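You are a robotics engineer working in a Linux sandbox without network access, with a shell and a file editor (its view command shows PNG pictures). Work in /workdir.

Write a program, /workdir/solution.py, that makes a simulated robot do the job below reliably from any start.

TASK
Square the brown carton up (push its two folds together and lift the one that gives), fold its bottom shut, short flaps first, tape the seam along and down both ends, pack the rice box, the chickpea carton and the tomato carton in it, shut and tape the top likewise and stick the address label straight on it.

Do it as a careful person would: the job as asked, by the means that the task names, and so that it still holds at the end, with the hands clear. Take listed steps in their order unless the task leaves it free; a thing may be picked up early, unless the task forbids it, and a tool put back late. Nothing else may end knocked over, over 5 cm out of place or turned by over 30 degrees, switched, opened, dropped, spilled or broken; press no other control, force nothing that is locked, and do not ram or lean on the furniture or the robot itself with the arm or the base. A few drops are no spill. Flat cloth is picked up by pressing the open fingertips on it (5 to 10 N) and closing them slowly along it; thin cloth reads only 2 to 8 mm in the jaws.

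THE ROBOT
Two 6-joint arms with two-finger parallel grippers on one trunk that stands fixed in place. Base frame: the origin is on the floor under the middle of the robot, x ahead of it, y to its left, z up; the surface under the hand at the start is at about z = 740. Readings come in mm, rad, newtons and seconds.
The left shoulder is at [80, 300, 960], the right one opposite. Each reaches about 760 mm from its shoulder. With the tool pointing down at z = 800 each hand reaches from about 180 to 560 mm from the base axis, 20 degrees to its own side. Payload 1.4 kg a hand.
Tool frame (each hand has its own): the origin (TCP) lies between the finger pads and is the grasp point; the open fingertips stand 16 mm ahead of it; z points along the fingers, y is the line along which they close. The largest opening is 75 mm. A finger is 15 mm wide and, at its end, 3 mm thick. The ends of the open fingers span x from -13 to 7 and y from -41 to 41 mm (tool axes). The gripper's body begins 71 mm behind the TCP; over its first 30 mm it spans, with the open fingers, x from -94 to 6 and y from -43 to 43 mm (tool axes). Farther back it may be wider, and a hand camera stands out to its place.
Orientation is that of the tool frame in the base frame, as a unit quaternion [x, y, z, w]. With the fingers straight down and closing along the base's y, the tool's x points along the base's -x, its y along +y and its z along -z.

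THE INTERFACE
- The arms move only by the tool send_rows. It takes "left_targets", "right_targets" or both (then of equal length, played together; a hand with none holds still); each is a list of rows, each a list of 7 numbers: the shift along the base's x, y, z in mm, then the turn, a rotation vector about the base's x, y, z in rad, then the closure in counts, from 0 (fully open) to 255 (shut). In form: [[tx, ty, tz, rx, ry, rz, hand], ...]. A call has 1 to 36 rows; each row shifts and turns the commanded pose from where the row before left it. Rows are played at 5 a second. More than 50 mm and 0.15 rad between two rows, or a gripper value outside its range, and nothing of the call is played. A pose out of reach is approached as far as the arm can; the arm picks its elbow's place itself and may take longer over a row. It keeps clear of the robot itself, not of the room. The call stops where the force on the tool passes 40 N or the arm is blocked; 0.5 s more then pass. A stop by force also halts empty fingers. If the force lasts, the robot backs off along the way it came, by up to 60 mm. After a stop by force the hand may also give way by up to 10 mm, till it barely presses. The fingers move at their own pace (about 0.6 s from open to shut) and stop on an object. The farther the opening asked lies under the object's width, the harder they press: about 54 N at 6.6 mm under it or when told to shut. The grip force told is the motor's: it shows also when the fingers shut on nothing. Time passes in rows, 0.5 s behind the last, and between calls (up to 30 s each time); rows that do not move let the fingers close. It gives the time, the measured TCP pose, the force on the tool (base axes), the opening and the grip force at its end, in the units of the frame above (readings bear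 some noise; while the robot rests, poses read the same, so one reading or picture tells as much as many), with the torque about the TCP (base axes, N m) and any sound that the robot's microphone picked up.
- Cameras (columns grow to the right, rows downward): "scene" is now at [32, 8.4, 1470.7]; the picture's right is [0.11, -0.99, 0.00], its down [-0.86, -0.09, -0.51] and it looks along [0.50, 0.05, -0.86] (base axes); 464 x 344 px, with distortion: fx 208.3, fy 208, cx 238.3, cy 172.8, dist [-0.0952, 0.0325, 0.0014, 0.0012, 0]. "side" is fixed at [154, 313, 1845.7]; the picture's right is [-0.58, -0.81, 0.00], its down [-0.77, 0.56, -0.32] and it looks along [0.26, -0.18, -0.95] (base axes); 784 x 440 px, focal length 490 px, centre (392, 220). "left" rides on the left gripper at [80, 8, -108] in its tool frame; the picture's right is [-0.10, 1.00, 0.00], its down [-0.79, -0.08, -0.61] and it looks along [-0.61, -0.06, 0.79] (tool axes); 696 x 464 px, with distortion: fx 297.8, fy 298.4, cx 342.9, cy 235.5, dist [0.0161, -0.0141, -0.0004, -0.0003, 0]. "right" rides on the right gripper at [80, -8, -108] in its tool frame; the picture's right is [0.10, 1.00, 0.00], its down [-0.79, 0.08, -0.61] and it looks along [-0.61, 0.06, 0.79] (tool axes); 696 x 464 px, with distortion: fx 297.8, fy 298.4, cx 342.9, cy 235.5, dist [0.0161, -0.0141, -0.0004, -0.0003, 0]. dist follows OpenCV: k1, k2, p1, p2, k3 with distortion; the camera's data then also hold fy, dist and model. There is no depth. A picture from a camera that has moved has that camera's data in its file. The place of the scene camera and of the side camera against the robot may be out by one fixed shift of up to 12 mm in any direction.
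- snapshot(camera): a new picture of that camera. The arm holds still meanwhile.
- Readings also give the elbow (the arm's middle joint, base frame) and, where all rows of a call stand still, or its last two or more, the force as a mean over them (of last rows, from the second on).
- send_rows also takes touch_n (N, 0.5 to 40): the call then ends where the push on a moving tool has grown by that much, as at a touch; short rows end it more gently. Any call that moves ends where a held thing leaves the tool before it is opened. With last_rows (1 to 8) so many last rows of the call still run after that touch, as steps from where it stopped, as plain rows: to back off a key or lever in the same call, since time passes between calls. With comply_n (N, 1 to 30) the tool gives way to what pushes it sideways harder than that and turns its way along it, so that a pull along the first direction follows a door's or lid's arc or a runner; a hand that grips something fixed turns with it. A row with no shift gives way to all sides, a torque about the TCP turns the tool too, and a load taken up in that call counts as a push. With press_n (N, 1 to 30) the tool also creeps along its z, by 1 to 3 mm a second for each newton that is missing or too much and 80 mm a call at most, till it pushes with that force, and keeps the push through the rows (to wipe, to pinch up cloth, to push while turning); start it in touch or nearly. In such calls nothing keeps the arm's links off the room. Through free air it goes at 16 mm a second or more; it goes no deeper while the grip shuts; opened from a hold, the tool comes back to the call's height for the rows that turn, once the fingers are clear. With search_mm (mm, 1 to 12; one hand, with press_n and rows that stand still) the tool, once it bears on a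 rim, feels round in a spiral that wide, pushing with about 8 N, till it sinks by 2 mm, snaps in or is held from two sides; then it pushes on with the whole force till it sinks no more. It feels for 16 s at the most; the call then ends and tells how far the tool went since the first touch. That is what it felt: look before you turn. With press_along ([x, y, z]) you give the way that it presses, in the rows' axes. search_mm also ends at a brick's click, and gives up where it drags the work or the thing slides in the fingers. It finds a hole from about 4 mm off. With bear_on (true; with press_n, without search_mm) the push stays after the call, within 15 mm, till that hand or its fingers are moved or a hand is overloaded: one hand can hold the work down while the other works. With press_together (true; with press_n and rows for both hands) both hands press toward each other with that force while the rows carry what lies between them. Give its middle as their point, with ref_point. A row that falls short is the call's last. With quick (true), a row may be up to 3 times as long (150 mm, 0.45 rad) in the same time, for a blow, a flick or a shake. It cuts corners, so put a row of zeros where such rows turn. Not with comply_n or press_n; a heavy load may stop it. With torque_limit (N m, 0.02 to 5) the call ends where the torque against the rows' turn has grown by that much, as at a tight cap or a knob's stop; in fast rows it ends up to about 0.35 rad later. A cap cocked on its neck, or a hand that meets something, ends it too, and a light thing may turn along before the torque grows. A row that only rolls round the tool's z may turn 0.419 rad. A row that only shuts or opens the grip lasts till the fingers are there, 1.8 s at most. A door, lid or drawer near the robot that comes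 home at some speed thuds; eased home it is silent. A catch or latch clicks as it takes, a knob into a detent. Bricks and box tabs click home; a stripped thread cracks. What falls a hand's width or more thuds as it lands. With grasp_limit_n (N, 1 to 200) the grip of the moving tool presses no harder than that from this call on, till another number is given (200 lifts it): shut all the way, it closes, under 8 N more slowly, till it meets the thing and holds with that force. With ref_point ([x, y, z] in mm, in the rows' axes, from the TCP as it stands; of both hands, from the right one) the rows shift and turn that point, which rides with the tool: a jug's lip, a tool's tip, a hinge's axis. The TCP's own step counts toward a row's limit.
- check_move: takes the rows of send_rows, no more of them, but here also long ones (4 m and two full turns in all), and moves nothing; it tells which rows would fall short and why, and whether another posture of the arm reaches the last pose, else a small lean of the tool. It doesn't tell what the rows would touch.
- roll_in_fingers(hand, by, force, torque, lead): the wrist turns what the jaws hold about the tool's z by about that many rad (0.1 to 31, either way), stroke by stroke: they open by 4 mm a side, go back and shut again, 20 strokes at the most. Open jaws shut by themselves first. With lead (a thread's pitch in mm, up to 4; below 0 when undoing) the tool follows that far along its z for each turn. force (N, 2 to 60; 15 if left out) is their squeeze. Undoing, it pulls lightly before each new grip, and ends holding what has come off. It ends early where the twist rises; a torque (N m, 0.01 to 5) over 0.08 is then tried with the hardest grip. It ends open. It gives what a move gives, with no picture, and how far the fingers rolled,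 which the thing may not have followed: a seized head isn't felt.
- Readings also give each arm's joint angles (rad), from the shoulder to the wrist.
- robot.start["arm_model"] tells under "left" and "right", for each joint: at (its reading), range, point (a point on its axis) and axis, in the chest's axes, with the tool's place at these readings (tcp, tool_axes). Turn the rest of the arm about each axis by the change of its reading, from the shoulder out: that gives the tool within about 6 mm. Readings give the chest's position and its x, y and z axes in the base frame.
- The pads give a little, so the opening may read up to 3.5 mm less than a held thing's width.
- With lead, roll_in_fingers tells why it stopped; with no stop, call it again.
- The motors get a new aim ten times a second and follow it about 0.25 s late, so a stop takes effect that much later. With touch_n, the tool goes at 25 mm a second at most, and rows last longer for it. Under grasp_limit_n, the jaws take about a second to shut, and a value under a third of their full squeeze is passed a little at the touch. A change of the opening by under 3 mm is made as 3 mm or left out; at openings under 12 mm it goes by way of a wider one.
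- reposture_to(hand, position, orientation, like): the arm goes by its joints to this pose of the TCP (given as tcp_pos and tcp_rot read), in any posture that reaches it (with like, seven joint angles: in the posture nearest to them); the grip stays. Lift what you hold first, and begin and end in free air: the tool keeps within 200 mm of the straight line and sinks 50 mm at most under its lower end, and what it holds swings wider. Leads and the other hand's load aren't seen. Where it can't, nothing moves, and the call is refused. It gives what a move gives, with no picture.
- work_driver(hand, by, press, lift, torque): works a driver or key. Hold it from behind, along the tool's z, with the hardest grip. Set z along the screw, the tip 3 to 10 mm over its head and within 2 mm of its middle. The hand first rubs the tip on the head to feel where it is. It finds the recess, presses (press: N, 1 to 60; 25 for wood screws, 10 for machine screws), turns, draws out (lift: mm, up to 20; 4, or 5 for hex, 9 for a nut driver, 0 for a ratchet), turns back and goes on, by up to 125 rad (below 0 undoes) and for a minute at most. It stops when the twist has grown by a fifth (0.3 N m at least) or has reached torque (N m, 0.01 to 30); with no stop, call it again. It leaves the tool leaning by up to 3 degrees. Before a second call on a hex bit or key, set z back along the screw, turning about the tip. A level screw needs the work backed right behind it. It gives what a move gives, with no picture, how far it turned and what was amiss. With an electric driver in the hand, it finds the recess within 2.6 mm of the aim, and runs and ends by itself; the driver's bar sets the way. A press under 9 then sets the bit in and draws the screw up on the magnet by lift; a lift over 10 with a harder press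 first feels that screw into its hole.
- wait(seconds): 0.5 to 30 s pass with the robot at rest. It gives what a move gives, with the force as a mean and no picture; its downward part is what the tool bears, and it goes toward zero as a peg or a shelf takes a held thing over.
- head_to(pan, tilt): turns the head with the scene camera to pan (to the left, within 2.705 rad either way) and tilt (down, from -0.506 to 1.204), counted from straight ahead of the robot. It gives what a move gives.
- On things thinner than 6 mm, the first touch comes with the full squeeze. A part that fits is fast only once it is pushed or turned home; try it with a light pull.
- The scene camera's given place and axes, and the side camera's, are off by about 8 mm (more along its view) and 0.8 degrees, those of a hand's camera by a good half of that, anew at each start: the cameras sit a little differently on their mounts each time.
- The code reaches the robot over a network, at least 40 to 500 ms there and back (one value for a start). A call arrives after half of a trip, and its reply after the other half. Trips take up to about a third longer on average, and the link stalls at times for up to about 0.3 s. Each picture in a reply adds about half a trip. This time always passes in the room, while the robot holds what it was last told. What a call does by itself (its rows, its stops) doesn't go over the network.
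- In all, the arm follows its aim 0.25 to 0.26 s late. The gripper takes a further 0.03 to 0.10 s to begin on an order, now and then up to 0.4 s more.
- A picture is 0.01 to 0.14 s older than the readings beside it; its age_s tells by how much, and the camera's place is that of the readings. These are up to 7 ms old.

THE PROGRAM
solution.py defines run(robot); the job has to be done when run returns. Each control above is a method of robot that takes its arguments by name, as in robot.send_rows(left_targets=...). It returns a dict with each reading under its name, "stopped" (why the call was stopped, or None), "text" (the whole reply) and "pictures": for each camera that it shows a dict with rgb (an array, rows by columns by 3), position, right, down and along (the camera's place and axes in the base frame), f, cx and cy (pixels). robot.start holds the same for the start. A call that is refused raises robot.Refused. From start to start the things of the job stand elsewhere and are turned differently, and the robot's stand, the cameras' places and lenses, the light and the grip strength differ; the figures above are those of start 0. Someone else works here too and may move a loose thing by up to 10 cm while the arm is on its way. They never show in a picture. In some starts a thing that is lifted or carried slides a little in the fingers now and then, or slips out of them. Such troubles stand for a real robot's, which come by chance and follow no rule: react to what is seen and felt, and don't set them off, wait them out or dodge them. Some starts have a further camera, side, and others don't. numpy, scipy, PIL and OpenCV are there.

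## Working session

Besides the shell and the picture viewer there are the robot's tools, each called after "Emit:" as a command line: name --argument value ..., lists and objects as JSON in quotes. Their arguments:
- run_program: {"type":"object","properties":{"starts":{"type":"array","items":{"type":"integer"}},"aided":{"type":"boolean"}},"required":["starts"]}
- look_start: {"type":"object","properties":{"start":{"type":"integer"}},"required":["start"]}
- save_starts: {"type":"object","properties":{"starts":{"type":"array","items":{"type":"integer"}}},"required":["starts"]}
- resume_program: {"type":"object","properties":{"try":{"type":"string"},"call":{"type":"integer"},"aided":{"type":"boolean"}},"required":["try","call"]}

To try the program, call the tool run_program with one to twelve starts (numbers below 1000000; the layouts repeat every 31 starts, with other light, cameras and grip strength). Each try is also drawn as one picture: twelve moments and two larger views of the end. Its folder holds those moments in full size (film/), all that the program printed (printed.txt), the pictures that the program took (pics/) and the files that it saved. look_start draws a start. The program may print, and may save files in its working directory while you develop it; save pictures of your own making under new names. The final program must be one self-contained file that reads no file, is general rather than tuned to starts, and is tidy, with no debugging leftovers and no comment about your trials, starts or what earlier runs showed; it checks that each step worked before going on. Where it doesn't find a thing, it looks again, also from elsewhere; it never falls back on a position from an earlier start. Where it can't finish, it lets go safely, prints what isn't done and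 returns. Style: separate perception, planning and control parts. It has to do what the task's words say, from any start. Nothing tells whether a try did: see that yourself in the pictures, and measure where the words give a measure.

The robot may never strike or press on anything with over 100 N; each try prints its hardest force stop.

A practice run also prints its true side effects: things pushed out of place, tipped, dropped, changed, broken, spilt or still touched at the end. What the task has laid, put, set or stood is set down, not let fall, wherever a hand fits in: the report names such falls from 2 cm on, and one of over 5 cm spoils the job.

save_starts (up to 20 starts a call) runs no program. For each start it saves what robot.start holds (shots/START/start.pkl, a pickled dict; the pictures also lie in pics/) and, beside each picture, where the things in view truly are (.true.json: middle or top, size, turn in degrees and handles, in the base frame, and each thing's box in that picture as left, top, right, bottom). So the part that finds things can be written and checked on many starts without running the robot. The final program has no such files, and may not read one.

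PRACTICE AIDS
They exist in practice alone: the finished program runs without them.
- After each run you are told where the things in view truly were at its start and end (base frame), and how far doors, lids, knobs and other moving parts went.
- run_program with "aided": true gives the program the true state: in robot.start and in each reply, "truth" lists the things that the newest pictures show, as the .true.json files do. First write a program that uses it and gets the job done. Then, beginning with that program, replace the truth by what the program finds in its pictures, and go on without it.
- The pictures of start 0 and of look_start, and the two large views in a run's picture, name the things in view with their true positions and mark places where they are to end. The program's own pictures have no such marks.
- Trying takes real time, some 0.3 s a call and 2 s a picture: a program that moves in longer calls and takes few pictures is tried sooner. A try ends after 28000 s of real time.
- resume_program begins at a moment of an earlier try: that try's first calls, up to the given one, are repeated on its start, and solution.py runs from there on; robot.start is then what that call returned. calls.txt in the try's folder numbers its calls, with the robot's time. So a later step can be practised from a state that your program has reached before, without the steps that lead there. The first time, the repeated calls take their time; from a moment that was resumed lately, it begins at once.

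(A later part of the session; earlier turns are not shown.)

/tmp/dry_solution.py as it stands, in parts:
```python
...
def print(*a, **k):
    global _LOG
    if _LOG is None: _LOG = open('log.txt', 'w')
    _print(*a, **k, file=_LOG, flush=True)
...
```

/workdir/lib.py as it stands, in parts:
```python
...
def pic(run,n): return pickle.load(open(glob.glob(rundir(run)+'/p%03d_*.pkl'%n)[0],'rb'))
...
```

```bash
cd /workdir && cat src/12_things.py; cat ev.py
```

```text
# ---------------------------------------------------------------- planning: the things of the job

RICE, CHICKPEA, TOMATO, GUN, FEEDER = "rice box", "chickpea carton", "tomato carton", "tape gun", "label feeder"
ITEMS = {RICE: (135, 56, 40), CHICKPEA: (125, 56, 42), TOMATO: (95, 54, 38)}
HAND_FOR = {RICE: "left", CHICKPEA: "left", TOMATO: "right", GUN: "right"}

# The gun's frame, as it lies: x to its nose, z up, the origin in the middle of its outline.
GUN_PARTS = [Box((-89, -17, 0), (128, 26, 36)), Box((36, 7.5, 0), (104, 104, 58)), Box((112, -30, 0), (82, 62, 58))]
GUN_HEIGHT, GUN_WEIGHT, GUN_MASS_CENTRE = 29.0, 4.4, vec(20, 0, 0)
ROLLER, ROLLER_RADIUS = vec(141.5, -50.5, 0), 12.0

# The feeder in the frame of the label that lies on it: y away from the label's free end.
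LABEL = (76.0, 114.0)
FEEDER_HEIGHT = 75.0
FEEDER_PARTS = [Box((0, 26, -37.5), (120, 118, 75)), Box((0, 0, 0), LABEL + (3,))]


class Carton:
    """The carton's measures and where it is. Its frame: x along the seams, y from its top to its bottom."""
    LENGTH, WIDTH, BOARD, FLAP = 240.0, 170.0, 3.5, 85.0
    SHORT_HINGE, LONG_HINGE, END = 47.0, 50.5, 123.5

    SPREAD, CREASED, BENT, FOLDED = -48.0, 92.0, 40.0, 50.0  # the angles to which flaps spring back

    def __init__(self, xy, psi, tip=0, flat=False, shut=0, short=0.0, long=(0.0, 0.0), skew=0.0):
        """psi: heading of its x. tip: 0, 180 or 360 on a side, 90 bottom up, 270 upright. shut: how many ends are taped.
        short, long: how far the upper flaps are folded in, of the long ones the near one first.
        skew: how far the end walls are out of square, as they can be till a flap is folded."""
        self.psi, self.tip, self.flat, self.shut, self.short, self.long = psi, tip, flat, shut, short, long
        self.limp = not (flat or shut or short)
        self.skew = skew * self.limp
        self.folded, self.open = min(long) > 0, (tip, shut) in ((90, 0), (270, 1))
        self.left = turn(EZ, psi)[:, 0]
        self.ahead = np.cross(self.left, EZ)
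        self.axes = turn(EZ, psi) @ turn(EX, tip)
        flaps = [self.BOARD / 2 if shut > k else 68.0 if self.folded and shut == k else self.FLAP for k in (0, 1)]
        bottom, top = self.LONG_HINGE + vec(*flaps)
        if flat:
            self.local = Box((-self.WIDTH / 2, 0, 0), (self.LENGTH + self.WIDTH, bottom + top, 14))
        else:
            self.local = Box((0, (bottom - top) / 2, 0),
                             (self.LENGTH + 2 * self.BOARD, bottom + top, self.WIDTH + 2 * self.BOARD))
        self.centre = vec(xy[0], xy[1], TABLE - np.min(self.local.corners() @ self.axes[2]))
        self.pose = self.centre, self.axes
        self.box = self.local.moved(self.pose)
        self.rim = self.centre[2] + self.LONG_HINGE + self.BOARD / 2  # the upper face when it stands shut

    def but(self, **changes):
        return Carton(**{**dict(xy=self.centre, psi=self.psi, tip=self.tip, flat=self.flat, shut=self.shut,
                                short=self.short, long=self.long, skew=self.skew), **changes})

    def taped(self):
        return self.but(shut=1 if self.tip == 90 else 2, short=0.0, long=(0.0, 0.0))

    def untaped(self):
        return self.but(shut=0 if self.tip == 90 else 1, short=self.CREASED, long=(self.FOLDED,) * 2)

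    def other_ways_up(self):
        return [self.but(tip=tip) for tip in ((90, 180, 270, 360) if self.shut else (0, 90)) if tip != self.tip]

    def with_long_flap(self, away, angle):
        return self.but(long=(self.long[0], angle) if away > 0 else (angle, self.long[1]))

    def distance(self, other):
        """How far a corner lies at most from that of the carton in another place."""
        return np.linalg.norm(self.box.corners() - other.box.corners(), axis=1).max()

    def point(self, left, ahead, height):
        """A point by its offsets from the carton's middle and its height in the base frame."""
        return self.centre * vec(1, 1, 0) + self.left * left + self.ahead * ahead + EZ * height

    def offsets(self, point):
        """How far a point lies to the left of the middle of the upper face, ahead of it and over it."""
        d = point - self.point(0, 0, self.rim)
        return vec(d @ self.left, d @ self.ahead, d[2])

    def parts(self):
        overhang = Box(self.box.centre - self.left * self.overhang(self.WIDTH), 2 * self.box.half, self.box.axes)
        return [self.box] + [overhang] * (self.tip == 0) + [self.short_flap(side, self.short) for side in (1, -1) if self.short < 0]

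    def overhang(self, height):
        """How far it leans out to the right at a height, while it lies on its side."""
        return max(height * np.sin(np.radians(self.skew)), 0.0) * (self.tip == 0)

    def solids(self):
        """The corners of its convex parts."""
        if self.flat:
            return [Box(self.point(-self.WIDTH / 2, 0, TABLE + 4), (2 * self.local.half[0] + 3, 2 * self.local.half[1], 8), self.psi).corners()]
        if self.open and not self.limp:
            flaps = [self.short_flap(side, self.short) for side in (1, -1)] + list(map(self.long_flap, (-1, 1), self.long))
            return [part.corners() for part in [self.body()] + flaps]
        corners = self.local.corners()
        corners = corners + (corners[:, 2:] + self.local.half[2] * (self.tip == 0)) * (turn(EY, -self.skew) @ EZ - EZ)
        return [corners @ self.axes.T + self.centre]

    def body(self):
        """All of the standing carton that is below its upper flaps."""
        height = self.rim - TABLE
        return Box(self.point(0, 0, TABLE + height / 2), 2 * self.local.half * vec(1, 0, 0) + vec(0, self.WIDTH + 7, height), self.psi)

    def inside(self):
        return Box(self.point(0, 0, TABLE + 30), (self.LENGTH, self.WIDTH, 50), self.psi)

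    def on_long_flap(self, away, angle, along, out):
        """A point of the upper far (away = 1) or near (away = -1) long flap when that is folded in by the angle."""
        up = EZ * np.cos(np.radians(angle)) - self.ahead * away * np.sin(np.radians(angle))
        return self.point(along, away * self.WIDTH / 2, self.rim - self.BOARD / 2) + up * out

    def on_short_flap(self, side, angle, across, out):
        """A point of the upper left (side = 1) or right (side = -1) short flap when that is folded in by the angle."""
        up = EZ * np.cos(np.radians(angle)) - self.left * side * np.sin(np.radians(angle))
        return self.point(side * self.LENGTH / 2, across, self.rim - 1.5 * self.BOARD) + up * out

    def short_flap(self, side, angle):
        return Box(self.on_short_flap(side, angle, 0, self.FLAP / 2), (self.BOARD, self.WIDTH, self.FLAP),
                   turn(self.ahead, side * angle) @ turn(EZ, self.psi))

    def shell(self):
        """The walls and the flaps of the open carton."""
        height = 2 * self.LONG_HINGE
        return [part for k in (1, -1) for part in (
            Box(self.point(0, k * (self.WIDTH + self.BOARD) / 2, self.centre[2] + self.FLAP / 2),
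                (self.LENGTH, self.BOARD, height + self.FLAP), self.psi),
            Box(self.point(k * (self.LENGTH + self.BOARD) / 2, 0, self.centre[2]), (self.BOARD, self.WIDTH, height), self.psi),
            self.short_flap(k, self.short))]

    def long_flap(self, away, angle):
        return Box(self.on_long_flap(away, angle, 0, self.FLAP / 2), (self.LENGTH, self.BOARD, self.FLAP),
                   turn(self.left, -away * angle) @ turn(EZ, self.psi))


class Room:
    """Where everything is believed to be."""
    FIXED = [Box((800, 0, TABLE - 100), (1200, 2400, 200)), Box((0, 0, 850), (320, 830, 84)),
             Box((0, 0, 1200), (70, 70, 700)), Box((60, 300, 930), (110, 110, 130)), Box((60, -300, 930), (110, 110, 130))]

    def __init__(self):
        self.poses = {}
        self.sizes = dict(ITEMS)  # length, width and height as each item lies
        self.carton = None
        self.edge = 250.0  # the table's front

    def imagined(self, carton, *without):
        """The room as it would be with that carton and without the named things."""
        room = copy.copy(self)
        room.carton, room.poses = carton, {name: pose for name, pose in self.poses.items() if name not in without}
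        return room

    @property
    def carton_in_way(self):
        return self.carton is not None and not self.carton.flat

    def parts(self, name):
        return {GUN: GUN_PARTS, FEEDER: FEEDER_PARTS}.get(name) or [Box((0, 0, 0), self.sizes[name])]

    def boxes(self, *without):
        """The obstacles but for the named ones."""
        found = [part.moved(pose) for name, pose in self.poses.items() if name not in without for part in self.parts(name)]
        if "carton" not in without:
            found += self.carton.parts() if self.carton else [Box((600, 0, TABLE), (800, 1600, 160))]
        back = Box((self.edge + 600, -50, TABLE + 200), (400, 560, 400))
        return found + [back] + self.FIXED[("table" in without):]

    def lay_on_side(self, name):
        length, width, height = self.sizes[name]
        self.sizes[name], self.poses[name] = (length, height, width), raised(self.poses[name], (width - height) / 2)

    def spheres(self, name, pose):
        return np.vstack([part.moved(pose).spheres() for part in self.parts(name)])
import sys; sys.path.insert(0,'/workdir')
exec(open('/workdir/lib.py').read())
import pickle,builtins
class FH(Hands):
    def __init__(s,d,room):
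        s.read=d['read']; s.room=room; s.held=d['held']; s.d=d
        class R: head_to=lambda *a,**k:None
        s.robot=R()
    def picture(s,cam): return s.d['pic']
def load_room(st):
    room=Room(); vars(room).update(st); room.poses=dict(room.poses); c=st['carton'] and dict(st['carton'])
    room.carton=c and Carton(c.pop('centre'),**c); return room
Eyes.count=lambda s:None
LAST={}
Eyes.told=lambda s,name,x,*a: LAST.update(x=np.array(x),a=[float(v) for v in a if np.isscalar(v)])
Eyes.told_carton=lambda s,*a: LAST.setdefault('fits',[]).append(a)
Eyes.told_roller=lambda s,*a:None
def eyes_at(run,n):
    d=pic(run,n); room=load_room(d['room']); E=Eyes(FH(d,room),room)
    sts=sorted(glob.glob(rundir(run)+'/state*.pkl')); st=pickle.load(open(sts[1],'rb'))
    vars(E).update(st['eyes']); E.pan=0.0
    return E,d
def draw(view,solids,im=None,col=(0,255,0),z=1):
    if im is None: im=cv2.resize(np.clip(view.rgb[...,::-1],0,255).astype(np.uint8),None,fx=z,fy=z,interpolation=cv2.INTER_CUBIC)
    for s in solids: cv2.polylines(im,[cv2.convexHull(np.round((view.project(s)+0.5)*z-0.5).astype(np.int32))],True,col,1)
    return im
def evim(e,z=1): return cv2.resize(cv2.cvtColor((e*127+128).clip(0,255).astype(np.uint8),cv2.COLOR_GRAY2BGR),None,fx=z,fy=z,interpolation=cv2.INTER_NEAREST)
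```

```bash
cd /workdir && sed -n 372,410p runs/088_start227/log.txt | cut -c1-260; ls runs/088_start227/*.jpg | tail -12; cat crop.py
```

```text
=== MARK 242 step 7 turn the carton over t 576
    plan Turning 0.94
    plan Carrying 1.0
243 t583.6 | l [426 58 901] e[-1.  2.2 0.8] r[0 0 0] F[1 -1 0] o0.0 
244 t587.5 | r [451 -289 901] e[-2.4 -0.9 2. ] r[0 0 0] F[-1 0 -1] o0.0 
245 picture scene
   moved=False tip 90 [ 442.7 -115.3] 94.3   (4986 0.88 0.77) (4986 0.88 0.77) ERR [2.9 0.2] -0.7 miss 2 bbf=90 btf=1 bw=92 fbf=90 ftf=0 lbf=94 ltf=0 lw=87 rbf=95
246 t589.7 | l [428 28 901] e[1.1 -1.3 -0. ] r[0 0 0] F[-1 0 0] o0.0 | r [449 -259 901] e[1.  0.7 -1.4] r[0 0 0] F[1 0 0] o0.0 
247 t591.9 | l [433 16 896] e[0. 0. 0.] r[0 0 0] F[-1 6 -1] o0.0 | r [452 -250 894] e[0. 0. 0.] r[0 0 0] F[2 -4 0] o0.0 
248 t593.6 | l [427 38 904] e[0. 0. 0.] r[0 0 0] F[-1 6 -2] o0.0 | r [447 -226 905] e[0. 0. 0.] r[0 0 0] F[0 -7 0] o0.0 
249 t595.3 | l [419 84 902] e[0. 0. 0.] r[0 0 0] F[-2 8 0] o0.0 | r [431 -181 903] e[0. 0. 0.] r[0 0 0] F[2 -8 0] o0.0 
250 t597.2 | l [411 131 902] e[0. 0. 0.] r[0 0 0] F[-2 9 0] o0.0 | r [412 -135 902] e[0. 0. 0.] r[0 0 0] F[2 -9 -2] o0.0 
251 t598.8 | l [414 131 890] e[0. 0. 0.] r[0 0 0] F[0 10 4] o0.0 | r [414 -135 888] e[0. 0. 0.] r[0 0 0] F[-1 -9 4] o0.0 
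   spans [242 242 242 243 243]
252 t601.0 | l [406 174 901] e[-8.4 -11.8  5.9] r[-4 1 -2] F[-1 0 -1] o0.0 | r [406 -174 901] e[-8.3 14.5 6.1] r[4 1 3] F[-2 1 0] o0.0 
253 picture scene
   C=0 tip 90 [403.7   1.6] 92.0   (5191 0.87 0.88) ERR [ 2.9 -1.3] -0.0 miss 2 bbf=90 btf=1 bw=92 fbf=90 ftf=0 lbf=94 ltf=0 lw=87 rbf=94
    plan Carrying 0.64
254 t603.8 | l [329 173 882] e[-1.5 0.  0.8] r[0 0 0] F[1 0 -1] o0.0 
255 t606.6 | r [341 -174 882] e[-0.1 -1.2 3.8] r[0 0 1] F[0 0 -1] o0.0 
256 picture scene
   moved=False tip 90 [403.3   2. ] 92.2   (5175 0.86 0.87) (5175 0.86 0.87) ERR [ 2.5 -0.9] 0.2 miss 2 bbf=90 btf=1 bw=92 fbf=90 ftf=0 lbf=94 ltf=0 lw=87 rbf=94
257 t608.9 | l [330 143 882] e[0.7 0.5 0.1] r[0 0 0] F[-1 0 1] o0.0 | r [340 -144 882] e[0.2 -0.4 -0.7] r[0 0 0] F[0 0 1] o0.0 
258 t611.1 | l [336 134 878] e[0. 0. 0.] r[0 0 0] F[0 6 0] o0.0 | r [347 -135 879] e[0. 0. 0.] r[0 0 0] F[-1 -7 2] o0.0 
259 t612.8 | l [345 134 895] e[0. 0. 0.] r[0 0 0] F[0 4 -1] o0.0 | r [356 -135 896] e[0. 0. 0.] r[0 0 0] F[0 -5 -1] o0.0 
260 t614.4 | l [364 133 922] e[0. 0. 0.] r[0 0 0] F[0 7 0] o0.0 | r [373 -136 922] e[0. 0. 0.] r[0 0 0] F[-1 -7 0] o0.0 
261 t616.0 | l [385 132 953] e[0. 0. 0.] r[0 0 0] F[-1 7 0] o0.0 | r [390 -136 952] e[0. 0. 0.] r[0 0 0] F[0 -8 0] o0.0 
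262 t617.8 | l [437 133 926] e[0. 0. 0.] r[0 0 0] F[2 8 1] o0.0 | r [437 -134 926] e[0. 0. 0.] r[0 0 0] F[-1 -6 1] o0.0 
263 t619.6 | l [460 132 901] e[0. 0. 0.] r[0 0 0] F[2 6 1] o0.0 | r [460 -134 900] e[0. 0. 0.] r[0 0 0] F[-2 -5 0] o0.0 
264 t621.2 | l [449 132 884] e[0. 0. 0.] r[0 0 0] F[-1 7 2] o0.0 | r [448 -134 883] e[0. 0. 0.] r[0 0 0] F[-1 -8 2] o0.0 
   spans [246 246 246 245 244 243 243]
265 t623.4 | l [455 174 899] e[-1.2 -10.7  6.8] r[-3 1 0] F[0 -1 -1] o0.0 | r [455 -174 899] e[-1.9 11.6 6.6] r[4 1 1] F[-1 0 0] o0.0 
266 picture scene
     faces 180 0.61 0.2 -0.03
     faces 90 0.47 0.2 -0.01
     faces 270 0.47 0.2 -0.01
     faces 360 0.61 0.18 -0.03
   C=3 tip 360 [623.8  27. ] 78.5   (2026 0.61 0.46) (2025 0.60 0.46) (2020 0.60 0.41) (2037 0.61 0.47) ERR [32.5  7.8] -1.2 miss 174 bbf=90 btf=0 bw=92 ftf=0 lbf=92 ltf=0 lw=87 rbf=91 rtf=0
267 t628.8 | l [135 565 990] e[1.6 -0.1 1.3] r[0 -1 0] F[1 1 1] o0.0 
runs/088_start227/p225_scene.jpg
runs/088_start227/p228_scene.jpg
runs/088_start227/p240_scene.jpg
runs/088_start227/p241_scene.jpg
runs/088_start227/p242_scene.jpg
runs/088_start227/p245_scene.jpg
runs/088_start227/p253_scene.jpg
runs/088_start227/p256_scene.jpg
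runs/088_start227/p266_scene.jpg
runs/088_start227/p269_scene.jpg
runs/088_start227/p270_scene.jpg
runs/088_start227/p271_scene.jpg
import cv2,numpy as np,glob,sys
# crop.py x0 y0 x1 y1 zoom cols run:n ...
x0,y0,x1,y1=map(int,sys.argv[1:5]); z=float(sys.argv[5]); cols=int(sys.argv[6]); ims=[]
for a in sys.argv[7:]:
    r,n=a.split(':'); im=cv2.imread(glob.glob(f'/workdir/runs/{r}*/p{int(n):03d}_*.jpg')[0])[y0:y1,x0:x1]
    im=cv2.resize(im,None,fx=z,fy=z,interpolation=cv2.INTER_CUBIC); cv2.putText(im,a[-7:],(3,14),0,0.5,(255,255,255)); ims.append(im)
while len(ims)%cols: ims.append(ims[0]*0)
cv2.imwrite('/workdir/v/a.png',np.vstack([np.hstack(ims[k:k+cols]) for k in range(0,len(ims),cols)]))
```

```bash
cd /workdir && grep -n "^class \|^def " src/15_plans.py
```

```text
5:def fitness(hand, poses, opening, boxes, held=NOTHING):
13:class Plan:
30:def fittest(plans, enough=0.7):
40:def between(start, goal, k):
45:def leaning(hand, point, lean):
50:def along_seam(hand, carton, tilt, lean):
56:def pressed(pose, force):
63:def grasp_from_above(point, lean, yaw=0):
71:def grasps_of(room, name):
77:def grasp_fitness(room, name, pose, grasp):
83:def best_fitness(room, name, pose, grasps):
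87:class Taking(Plan):
92:class Moving(Plan):
101:def working_grasps(room, name):
109:def behind_resting_arm(box):
114:class Parking(Plan):
144:class Fetching(Plan):
172:class Dragging(Plan):
189:class Squaring(Plan):
252:class Clamping(Plan):
290:class Standing(Clamping):
321:class Carrying(Clamping):
348:def carrying(room, goal):
354:class Workplace(Plan):
373:class Turning(Plan):
390:def short_flap_path(hand, carton, angles, across=0.0):
396:class Creasing(Plan):
407:class Spreading(Plan):
419:class Bending(Plan):
442:class Folding(Plan):
483:class HeldFolding(Folding):
498:def long_flap_fit(room, away):
504:class Closing(Plan):
516:class Packing(Plan):
553:class Filling(Plan):
564:def turned(pose, yaw):
570:class Taping(Plan):
649:class Labelling(Plan):
```

```bash
cd /workdir && sed -n 1,60p src/15_plans.py; sed -n 186,406p src/15_plans.py
```

```text
# ---------------------------------------------------------------- planning: grasps, places and paths

def fitness(hand, poses, opening, boxes, held=NOTHING):
    """1 for poses well within reach and clear of the boxes, 0 or less for those that are not."""
    margin = reach(hand, poses) / 0.2
    if margin <= 0:
        return margin
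    return min(1.0, margin, clearance(spheres_at(hand, poses, opening, held), boxes) / 25)


class Plan:
    """fit: the lowest score among the choices made; the plan can be played if that is above zero.
    A plan for the carton has paths for both hands, which begin in free air with the fingers at its opening."""
    fit, opening = 1.0, 0.0

    def choose(self, candidates, score):
        top, choice = max(((score(c), c) for c in candidates), key=lambda pair: pair[0])
        self.fit = min(self.fit, top)
        return choice

    def checked(self):
        print('    plan', type(self).__name__, round(self.fit, 2))  # DEV
        if self.fit <= 0:
            raise Failure("no way found for " + type(self).__name__.lower())
        return self


def fittest(plans, enough=0.7):
    """The first plan that fits well, or else the best."""
    tried = []
    for plan in plans:
        if plan.fit >= enough:
            return plan
        tried.append(plan)
    return max(tried, key=lambda plan: plan.fit)


def between(start, goal, k):
    """The carton on its way from one place to another."""
    return start.but(xy=start.centre + (goal.centre - start.centre) * k, psi=start.psi + (goal.psi - start.psi) * k)


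def leaning(hand, point, lean):
    """A tool orientation that points down, leaning away from the arm's shoulder."""
    return turn(EZ, heading(point - ARM[hand].base)) @ turn(EY, -lean) @ frame(-EZ, EY)


def along_seam(hand, carton, tilt, lean):
    """A tool that comes from its own end of the carton, tilted from upright, with the camera outward."""
    outward = carton.left * SIDE[hand]
    return turn(carton.left, -lean) @ frame_zx(-EZ - outward * np.tan(np.radians(tilt)), outward)


def pressed(pose, force):
    """A waypoint at which the fingertips push down."""
    return pose[0], pose[1], [(-EZ * force, TIP)]


                                                lambda c: fitness(hand, path(c), 0, boxes) - c[2] / 200))


class Squaring(Plan):
    """Fingertip paths that raise the flat carton: the left tip at the fold that stays down, the right at the other."""
    OUTSIDE, BEYOND = 25.0, 139.0

    def __init__(self, room):
        self.carton = room.carton
        boxes = room.boxes("table", "carton")

        def score(hand, **choice):
            vars(self).update(choice)
            return fitness(hand, self.sweep(hand), 0, boxes)

        self.lean = self.choose((15, 20, 8), lambda c: score("left", lean=c))
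        self.swing = self.choose(range(0, 60, 5), lambda c: score("right", swing=c))
        self.paths = {hand: self.sweep(hand) for hand in HANDS}

    def tool(self, hand, tilt):
        c = self.carton
        R = turn(c.ahead, -SIDE[hand] * tilt)
        R = R @ turn(c.left, -self.lean) if hand == "left" else turn(EZ, -self.swing) @ R
        return R @ frame(-EZ, c.left)

    def spoke(self, angle):
        """The direction of the end walls when the carton is open by that angle."""
        return EZ * np.sin(np.radians(angle)) - self.carton.left * np.cos(np.radians(angle))

    def fold(self, hand, angle):
        c = self.carton
        low = c.point(c.LENGTH / 2, 0, TABLE)
        return low if hand == "left" else low - c.left * c.LENGTH + self.spoke(angle) * c.WIDTH + EZ * c.BOARD

    def at(self, hand, angle):
        tilts = (36, 36, 45, 45) if hand == "left" else (45, 55, 55, 45)
        return tool_at(self.tool(hand, np.interp(angle, (0, 30, 90, 120), tilts)), self.fold(hand, angle))

    def outside(self, hand):
        """Where a fingertip comes down to the table."""
        point = self.fold(hand, 0) + self.carton.left * SIDE[hand] * self.OUTSIDE
        return tool_at(self.at(hand, 0)[1], vec(point[0], point[1], TABLE))

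    def squeezing(self, hand, drift, angle, force):
        """A waypoint at which the fingertips push the folds together. drift: where the fold was felt, less where it was seen."""
        line = unit(self.fold("left", angle) - self.fold("right", angle))
        p, R = self.at(hand, angle)
        if hand == "left":
            return p + drift, R, [(-line * vec(1, 1, 0) * force - EZ * (2 + 0.15 * force), TIP)]
        return p + drift - EZ * min(angle, 6), R, [(line * force, TIP)]

    def span(self, angle):
        return np.linalg.norm(self.fold("left", angle) - self.fold("right", angle))

    def bending(self, drift, angle, force, back=0.0):
        """A waypoint at which the right fingertips bend the walls past square, so that they stay square."""
        p, R = self.at("right", angle)
        return p + drift + self.spoke(angle) * back, R, [(-(self.spoke(angle) + EZ) / 2 * force, TIP)]

    def sweep(self, hand):
        return [raised(self.outside(hand), 60), self.outside(hand)] + \
               [self.at(hand, a) for a in (0, 30, 60, 90) + (() if hand == "left" else (self.BEYOND,))]


# ---- the carton between both hands

class Clamping(Plan):
    """A way of holding the carton between both hands by its end walls, and the poses of the line between them."""
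    OUTSIDE = 26.0
    SLACK = 9.0  # the hands come no closer than by this while they hold it

    def follow(self, start, goal, spot, marks):
        """Takes a spot (y, z) of the carton through marks: the share of the travel, the height and the hands' turn."""
        first, last = (c.centre + c.axes @ vec(0, *spot) - EZ * TABLE for c in (start, goal))

        def pose(share, height, angle):
            return (vec(*(first + (last - first) * share)[:2], TABLE + height),
                    turn(EZ, start.psi + (goal.psi - start.psi) * min(share, 1)) @ turn(EX, angle))

        marks = np.array([(0, first[2], 0), *marks, (1, last[2], marks[-1][2])])
        travel = start.distance(start.but(xy=start.centre + last - first, psi=goal.psi))
        counts = [int(np.ceil(step.max() / 14)) or 6 for step in np.abs(np.diff(marks, axis=0)) * vec(travel, 1, 2.5)]
        askew = 30 * abs(np.sin(np.radians(start.skew))) * (start.tip == 90)
        self.overhang, self.ends = {"left": askew, "right": askew + start.overhang(150)}, (pose(*marks[0]), pose(*marks[-1]))
        self.way = [pose(*mark) for a, b, n in zip(marks, marks[1:], counts) for mark in np.linspace(a, b, n + 1)[1:]][:-1]

    @property
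    def paths(self):
        return {hand: [self.at(hand, self.ends[0], gap) for gap in (self.gap(hand) + 12, 8)] for hand in HANDS}

    def at(self, hand, pose, outside=0.0):
        return compose(pose, tool_at(self.tool(hand, pose), EX * SIDE[hand] * (Carton.END + outside)))

    def gap(self, hand):
        return self.OUTSIDE + self.overhang[hand]

    def sweep(self, hand):
        return [self.at(hand, pose) for pose in self.way[::3]] + \
               [self.at(hand, self.ends[0], self.gap(hand)), self.at(hand, self.ends[1], self.OUTSIDE)]

    def spheres(self):
        return np.vstack([spheres_at(hand, self.sweep(hand), self.opening).reshape(-1, 4) for hand in HANDS])


class Standing(Clamping):
    """Open fingers, flat on the end walls, keep the limp carton square while they carry it or stand it bottom up."""
    opening, force, SLACK = 60.0, 10.0, 17.0
    DIP = 11.0  # pointing further down than this, they slide on the card

    def __init__(self, room, goal, slant=0.0):
        """slant: how much less the hands are turned against the goal than the carton is."""
        start, boxes, self.holds = room.carton, room.boxes("carton"), {}
        start = start.but(psi=start.psi + np.clip(goal.psi - start.psi, -slant, slant), skew=abs(start.skew) + 1.5 * slant)
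        cartons = [start.but(tip=tip) for tip in np.linspace(start.tip, goal.tip, 7 if goal.tip > start.tip else 2)]
        holds = list(itertools.product(range(85, 125, 5), (14, 20, 26)) if goal.tip > start.tip else
                     itertools.product(range(40, 140, 10), (14, 24, 34, 44)))

        def hold(hand, pitch, splay):
            self.holds[hand] = turn(EX, pitch + start.tip) @ EZ, splay
            return min(0.9, fitness(hand, self.sweep(hand), self.opening, boxes)) - (splay - 14) / 100 - abs(pitch - 90) / 400

        def score(spot):
            self.follow(start, goal, spot, [(k, (c.centre + c.axes @ vec(0, *spot))[2] - TABLE + 20, c.tip - start.tip)
                                            for k, c in zip(np.linspace(0, 1, len(cartons)), cartons)])
            return min([hold(h, *max(holds, key=lambda choice: hold(h, *choice))) for h in HANDS]) - spot[0] / 100 - spot[1] / 300

        score(self.choose(((0, 0), (14, 0), (0, 20), (14, 20), (14, 40))[:2 if start.tip else 5], score))

    def tool(self, hand, pose):
        back, splay = self.holds[hand]
        sine = np.sin(np.radians(splay))
        sine /= max(1, -(pose[1] @ back)[2] * sine / np.sin(np.radians(self.DIP)))
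        return frame_zx(-SIDE[hand] * EX * np.sqrt(1 - sine ** 2) + back * sine, -back)


class Carrying(Clamping):
    """Closed fingertips carry the carton, or let it swing a quarter turn, by a spot from which it hangs as it is to rest.
    The limp carton on its side they only draw along the table."""
    SPOTS = {0: (15, -40), 90: (16, 0), 180: (-13, -30), 270: (-10, 0), 360: (-13, 30)}
    TUMBLES = {(90, 180): ((0, -60), [(0.1, 165, 20), (0.35, 200, 45), (0.45, 217, 55), (0.8, 192, 55), (1.2, 176, 55)]),
               (180, 270): ((-36, 30), [(1, 100, 35), (1, 126, 60), (1, 126, 60)]),
               (360, 270): ((-36, -30), [(1, 100, -35), (1, 126, -60), (1, 126, -60)])}

    def __init__(self, room, goal):
        start, boxes, self.tools = room.carton, room.boxes("carton"), {}
        self.force = 4.0 if start.limp else 7.5 if all(name in room.poses for name in ITEMS) else 10.0
        spot = self.SPOTS[start.tip]
        height = (start.centre + start.axes @ vec(0, *spot))[2] - TABLE + (5 if start.limp else 14)
        self.follow(start, goal, *self.TUMBLES.get((start.tip, goal.tip), (spot, [(0, height, 0), (1, height, 0)])))
        for hand in HANDS:
            def score(choice):
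                lean, swing = choice
                self.tools[hand] = turn(EZ, swing) @ turn(EX, -lean) @ frame(-EZ - EX * SIDE[hand] * np.tan(np.radians(50)), EX)
                return fitness(hand, self.sweep(hand), 0, boxes) - abs(lean - 30) / 1000 - abs(swing) / 200

            swings = (0, -20, 20) if abs(start.psi - goal.psi) > 20 else (0,)
            score(self.choose(itertools.product(range(-20, 110, 10), swings), score))

    def tool(self, hand, pose):
        return self.tools[hand]


def carrying(room, goal):
    """The limp carton needs open fingers, unless it lies on its side where they cannot reach it."""
    plans = (Standing(room, goal, slant) for slant in (0, 9, 18)) if goal.limp else ()
    return fittest(itertools.chain(plans, [Carrying(room, goal)] if goal.tip == 0 or not goal.limp else ()), 0.1)


class Workplace(Plan):
    """A place where the flat carton can be squared and stood up, and the spheres that have to be free for that."""
    PLACES = [((x, y), psi) for y, psi in ((0, 90), (25, 95), (55, 100), (-20, 90)) for x in (472, 455, 440, 420, 400, 380)]
    ZONE = Box((480, -70, TABLE + 22), (300, 540, 44)).spheres()  # stays free for the squared carton

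    def __init__(self, room, xy, psi):
        side = self.side = Carton(xy, psi, skew=18)
        self.flat = side.but(xy=side.centre - side.left * Squaring.OUTSIDE, flat=True)
        self.standing = Carton((min(xy[0], max(435, room.edge + 92)), xy[1]), psi, tip=90)
        room = room.imagined(room.carton, GUN, *ITEMS)
        plans = Squaring(room.imagined(self.flat)), Standing(room.imagined(side), self.standing)
        lane = np.vstack([between(room.carton, self.flat, k).box.spheres() for k in (0, 0.5, 1)])
        feeder = [part.moved(room.poses[FEEDER]) for part in FEEDER_PARTS]
        self.fit = min(plans[0].fit, 1.3 * plans[1].fit, Creasing(room.imagined(self.standing), (-22, 90, 170)).fit,
                       clearance(lane, feeder) / 15 + 0.5, (xy[0] - room.edge - 70) / 20)
        sweeps = [spheres_at(hand, plans[0].sweep(hand), 0).reshape(-1, 4) for hand in HANDS] + [plans[1].spheres()]
        self.keep_clear = np.vstack([self.ZONE, lane, np.vstack(sweeps) + vec(0, 0, 0, 10)])


class Turning(Plan):
    """Where the carton stands bottom up, lies on its side and stands upright when it is turned over in two quarters."""
    PLACES = [(x, y) for y in (0, -30, -60, -90) for x in (455, 475, 435, 495, 515, 535)]

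    def __init__(self, room, xy):
        x, y = xy
        self.side = room.carton.but(xy=xy, psi=90, tip=180)
        self.first = self.side.but(xy=(max(x - 45, room.edge + 80), y), tip=90)
        self.upright = self.side.but(xy=(x - 15, y), tip=270)
        self.fit = (x - room.edge - 140) / 20
        for start, goal in ((self.first, self.side), (self.side, self.upright), (room.carton, self.first)):
            if self.fit > 0:
                self.fit = min(self.fit, Carrying(room.imagined(start), goal).fit)


# ---- flaps

def short_flap_path(hand, carton, angles, across=0.0):
    """The fingertips take a short flap through these angles."""
    return [tool_at(along_seam(hand, carton, np.interp(angle, (40, 100, 145, 175, 186), (60, 40, 22, 4, -5)), 10 - across / 5),
                    carton.on_short_flap(SIDE[hand], angle, across, 60)) for angle in angles]


class Creasing(Plan):
    """The fingertips fold both short flaps in, from the first angle to the last; open, they keep the limp carton square."""
    HOME = (170, 186)  # folded right against the wall, a flap springs back to level

    def __init__(self, room, angles, right_across=0.0):
        self.opening = 54.0 * room.carton.limp
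        self.paths = {"left": short_flap_path("left", room.carton, angles),
                      "right": short_flap_path("right", room.carton, angles, right_across)}
        self.fit = min(fitness(hand, self.paths[hand], self.opening, room.boxes("carton")) for hand in HANDS)
```

```bash
cd /workdir && python3 crop.py 120 0 380 240 1.7 3 088_start227:253 088_start227:256 088_start227:266 088_start227:269 088_start232:107 088_start261:99; ls runs/088_start232/*.jpg | sed -n 18,30p;  ls runs/088_start261/*.jpg | sed -n 16,26p
```

```text
runs/088_start232/p058_scene.jpg
runs/088_start232/p061_scene.jpg
runs/088_start232/p068_scene.jpg
runs/088_start232/p071_scene.jpg
runs/088_start232/p091_scene.jpg
runs/088_start232/p094_scene.jpg
runs/088_start232/p105_scene.jpg
runs/088_start232/p110_scene.jpg
runs/088_start232/p113_scene.jpg
runs/088_start232/p116_scene.jpg
runs/088_start232/p119_scene.jpg
runs/088_start232/p123_scene.jpg
runs/088_start232/p124_scene.jpg
runs/088_start261/p062_scene.jpg
runs/088_start261/p082_scene.jpg
runs/088_start261/p085_scene.jpg
runs/088_start261/p096_scene.jpg
runs/088_start261/p100_scene.jpg
runs/088_start261/p106_scene.jpg
runs/088_start261/p109_scene.jpg
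runs/088_start261/p112_scene.jpg
runs/088_start261/p115_scene.jpg
runs/088_start261/p118_scene.jpg
runs/088_start261/p128_scene.jpgTraceback (most recent call last):
  File "/workdir/crop.py", line 5, in <module>
    r,n=a.split(':'); im=cv2.imread(glob.glob(f'/workdir/runs/{r}*/p{int(n):03d}_*.jpg')[0])[y0:y1,x0:x1]
                                    ~~~~~~~~~~~~~~~~~~~~~~~~~~~~~~~~~~~~~~~~~~~~~~~~~~~~^^^
IndexError: list index out of range
```

```bash
cd /workdir && python3 crop.py 120 20 380 260 1.7 3 088_start227:256 088_start227:266 088_start227:269 088_start232:110 088_start261:100 088_start261:106
```

```text
(no output)
```

View /workdir/v/a.png

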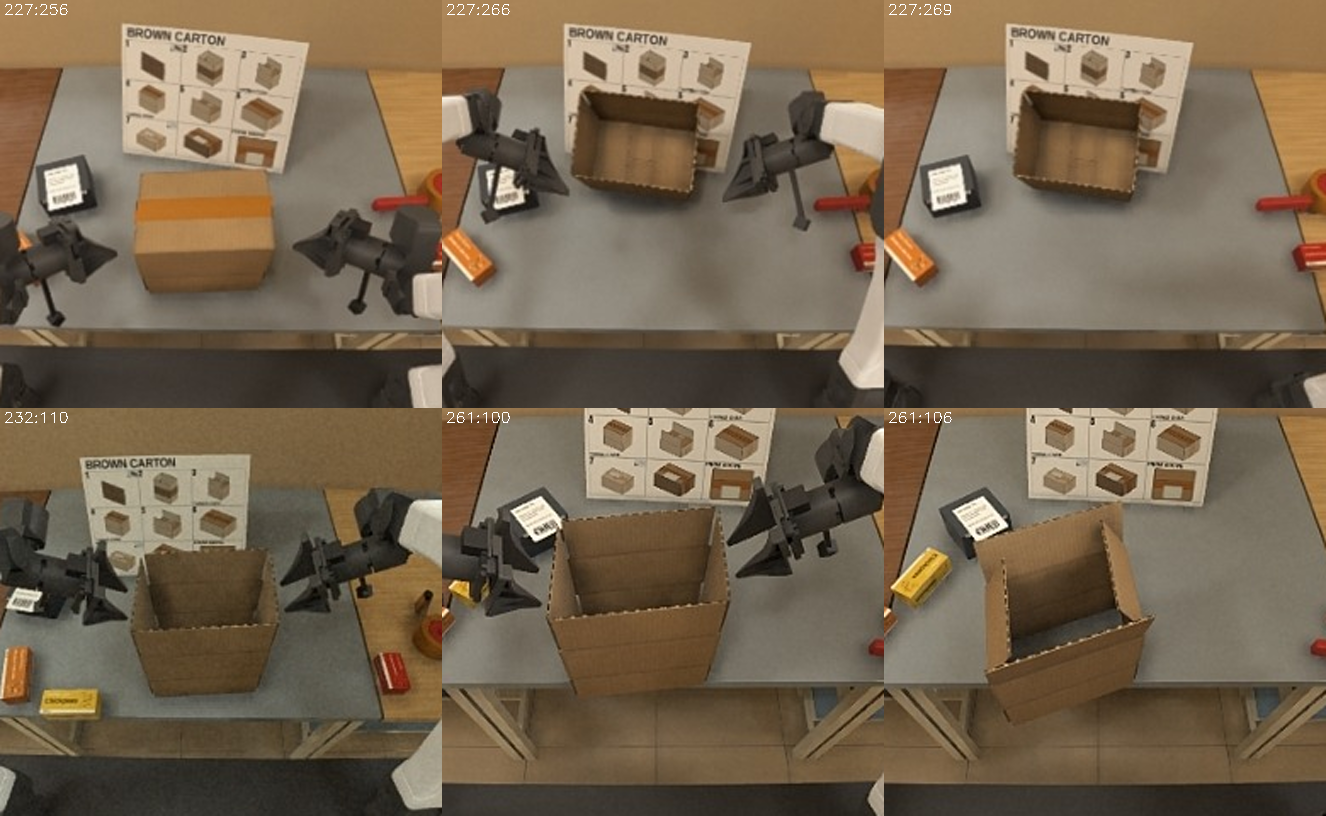

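```bash
cd /workdir && awk '/MARK 105/,/^119/' runs/088_start232/log.txt | cut -c1-230; awk '/MARK 96/,/^106/' runs/088_start261/log.txt | cut -c1-290
```

```text
=== MARK 105 step 4 fold the short bottom flaps t 248
    plan Creasing 1.0
106 t257.2 | l [402 179 958] e[0.1 -0.4 -0.4] r[0 0 0] F[1 1 0] o54.6 
107 t258.9 | l [416 155 987] e[-1. -0.4 -0.1] r[0 0 0] F[1 0 1] o54.6 
108 t267.2 | r [437 -170 976] e[0.7 1. -1.3] r[0 0 0] F[1 0 -1] o53.7 
109 t268.5 | r [435 -156 987] e[0.7 -0.5 -1.2] r[0 0 0] F[1 0 0] o53.7 
110 picture scene
   moved=False tip 90 [427.2  -0.1] 94.1 skew 4  (5048 0.76 0.83) (5048 0.76 0.83) ERR [1.7 0.4] 1.7 miss 4 bbf=0 btf=1 bw=94 fbf=0 ftf=0 lbf=0 ltf=0 lw=85 rbf=0 rw=85
111 t274.2 | l [418 95 885] e[-0.2 1. -0.1] r[0 0 -1] F[0 0 1] o54.6 | r [430 -96 885] e[2.4 1.5 2.5] r[1 -1 0] F[1 0 1] o54.0 
112 t276.1 | l [417 123 878] e[-0.5 2.8 1.3] r[0 0 -1] F[-2 1 -1] o54.6 
113 picture scene
   peek [  1.4 -17.1] 61.5 tilt 89 bbf=0 btf=0 bw=167 fbf=0 ftf=0 lbf=1 lw=12 rbf=1 rtf=0 rw=12
114 t278.1 | l [418 95 885] e[-0.4 4.3 -1. ] r[1 0 0] F[1 -1 0] o54.6 
115 t280.0 | r [432 -124 878] e[-1.3 -0.9 1.6] r[0 0 1] F[1 -1 0] o53.7 
116 picture scene
   peek [  6.5 -14.7] -7.2 tilt 89 bbf=0 btf=0 bw=166 fbf=0 ftf=0 lbf=0 lw=13 rbf=0 rtf=0 rw=13
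117 t281.9 | r [430 -96 885] e[-1.1 -2.5 -0.1] r[0 0 0] F[3 0 0] o54.0 
118 t284.8 | l [418 120 1040] e[1.5 -1.2 -2. ] r[0 0 0] F[-1 -1 -1] o54.6 | r [433 -120 1040] e[-2.4 0.8 -0. ] r[0 0 0] F[-1 0 -1] o53.7 
119 picture scene
=== MARK 96 step 4 fold the short bottom flaps t 200
    plan Creasing 1.0
 97 t207.2 | l [423 156 987] e[-1.7 -0.5 -3. ] r[0 1 0] F[1 1 1] o54.4 
 98 t215.4 | r [468 -194 944] e[-0.3 -0.7 -1.7] r[0 0 -1] F[1 -1 0] o54.1 
 99 t217.2 | r [466 -153 987] e[-0.5 -0.7 -0.6] r[0 0 0] F[2 -1 1] o54.1 
100 picture scene
   moved=False tip 90 [446.4   1.3] 99.2 skew 8  (8456 0.81 0.87) (8464 0.81 0.86) ERR [-0.9  4.4] 4.3 miss 8 bbf=0 btf=0 bw=96 fbf=0 lbf=0 ltf=0 lw=83 rbf=0 rtf=0 rw=83
101 t221.2 | l [434 83 962] e[0. 0. 0.] r[0 0 0] F[-1 9 14] o54.1 | r [460 -84 967] e[0. 0. 0.] r[0 0 0] F[-1 -10 17] o54.1 stopped in row 15 (right hand): FORCE 49 N
!!! Failure('a short flap did not go down')
102 t222.6 | l [429  96 1011] e[-3.4 -1.4 -8.8] r[1 1 -1] F[-1 1 -1] o54.4 
103 t224.1 | r [457 -91 1016] e[-0.5  6.7 -10.4] r[0 0 1] F[2 2 1] o54.1 
104 t229.6 | l [135 565 990] e[3.9 -2.3 -0.1] r[1 0 -1] F[1 1 0] o54.4 
105 t234.9 | r [135 -565 990] e[0.5 -1.6 1.1] r[-1 0 0] F[-1 0 -1] o54.1 
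106 picture scene
```

```bash
cd /workdir && python3 - <<'E'
exec(open('/workdir/ev.py').read())
for run,n in (('088_start227',256),('088_start227',266),('088_start227',269),('088_start232',110),('088_start232',113),('088_start261',100),('088_start261',106)):
    T=pic(run,n)['truth']; print(run,n)
    for k,t in T.items():
        if k.startswith('brown') and ('wall' in k or k=='brown carton'): print('  ',k,t.get('centre'),t.get('yaw'),t.get('tilt'))
        elif k.startswith('brown') and 'pivot' in t and n in(266,110,100): print('  ',k,t['pivot'],t['now'])
E
python3 crop.py 120 20 380 260 1.7 3 088_start232:94 088_start232:113 088_start232:116 088_start232:119 088_start261:96 088_start261:109; tail -5 runs/088_start227/calls.txt; ls runs/088_start227/film
```

```text
088_start227 256
   brown carton [314.0, 2.0, 876.0] -87.0 90
   brown carton left wall [395.0, 124.0, 876.0] None None
   brown carton back wall [488.0, 4.0, 876.0] None None
088_start227 266
   brown carton [694.0, 6.0, 872.0] -99.0 120
   brown carton right top flap [576.0, -101.0, 869.0] 0.2
   brown carton left top flap [616.0, 139.0, 869.0] -0.1
   brown carton back top flap [520.0, 28.0, 828.0] 0.6
   brown carton left wall [639.0, 135.0, 828.0] None None
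   brown carton back wall [545.0, 24.0, 785.0] None None
   brown carton right bottom flap [623.0, -109.0, 788.0] 91.9
   brown carton left bottom flap [662.0, 132.0, 788.0] 92.0
   brown carton front top flap [669.0, 10.0, 916.0] -0.4
   brown carton back bottom flap [570.0, 20.0, 741.0] 90.2
088_start227 269
   brown carton [694.0, 6.0, 872.0] -99.0 120
088_start232 110
   brown carton [339.0, 0.0, 876.0] -86.0 90
   brown carton right bottom flap [434.0, -122.0, 923.0] 0.0
   brown carton left bottom flap [418.0, 121.0, 923.0] 0.0
   brown carton right wall [434.0, -122.0, 876.0] None None
   brown carton left wall [418.0, 121.0, 876.0] None None
   brown carton front bottom flap [339.0, 0.0, 927.0] 0.1
   brown carton back bottom flap [512.0, -1.0, 927.0] 0.0
   brown carton left top flap [418.0, 121.0, 830.0] 0.0
   brown carton back wall [512.0, -1.0, 876.0] None None
   brown carton back top flap [512.0, -1.0, 826.0] 1.4
   brown carton front top flap [339.0, 0.0, 826.0] -0.6
088_start232 113
   brown carton [326.0, -24.0, 876.0] 1.0 89
   brown carton back wall [492.0, 19.0, 877.0] None None
   brown carton right wall [530.0, -3.0, 877.0] None None
   brown carton left wall [289.0, -2.0, 877.0] None None
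088_start261 100
   brown carton [361.0, -3.0, 872.0] -83.0 88
   brown carton right bottom flap [460.0, -123.0, 921.0] -0.0
   brown carton left bottom flap [432.0, 119.0, 921.0] 0.0
   brown carton right wall [461.0, -123.0, 875.0] None None
   brown carton left wall [433.0, 119.0, 874.0] None None
   brown carton back bottom flap [533.0, -1.0, 927.0] 0.0
   brown carton front bottom flap [359.0, -3.0, 923.0] 0.1
   brown carton back wall [534.0, -1.0, 877.0] None None
   brown carton left top flap [435.0, 119.0, 827.0] 0.1
   brown carton right top flap [463.0, -123.0, 828.0] 0.1
   brown carton back top flap [536.0, -1.0, 826.0] 0.2
088_start261 106
   brown carton [333.0, 16.0, 871.0] -70.0 88
267 628.8 s send_rows
268 633.4 s send_rows
269 633.8 s snapshot
270 634.3 s snapshot
271 634.9 s snapshot
00_0s.png
01_70s.png
02_135s.png
03_240s.png
04_326s.png
05_381s.png
06_437s.png
07_502s.png
08_577s.png
09_601s.png
10_634s.png
11_635s.png
```

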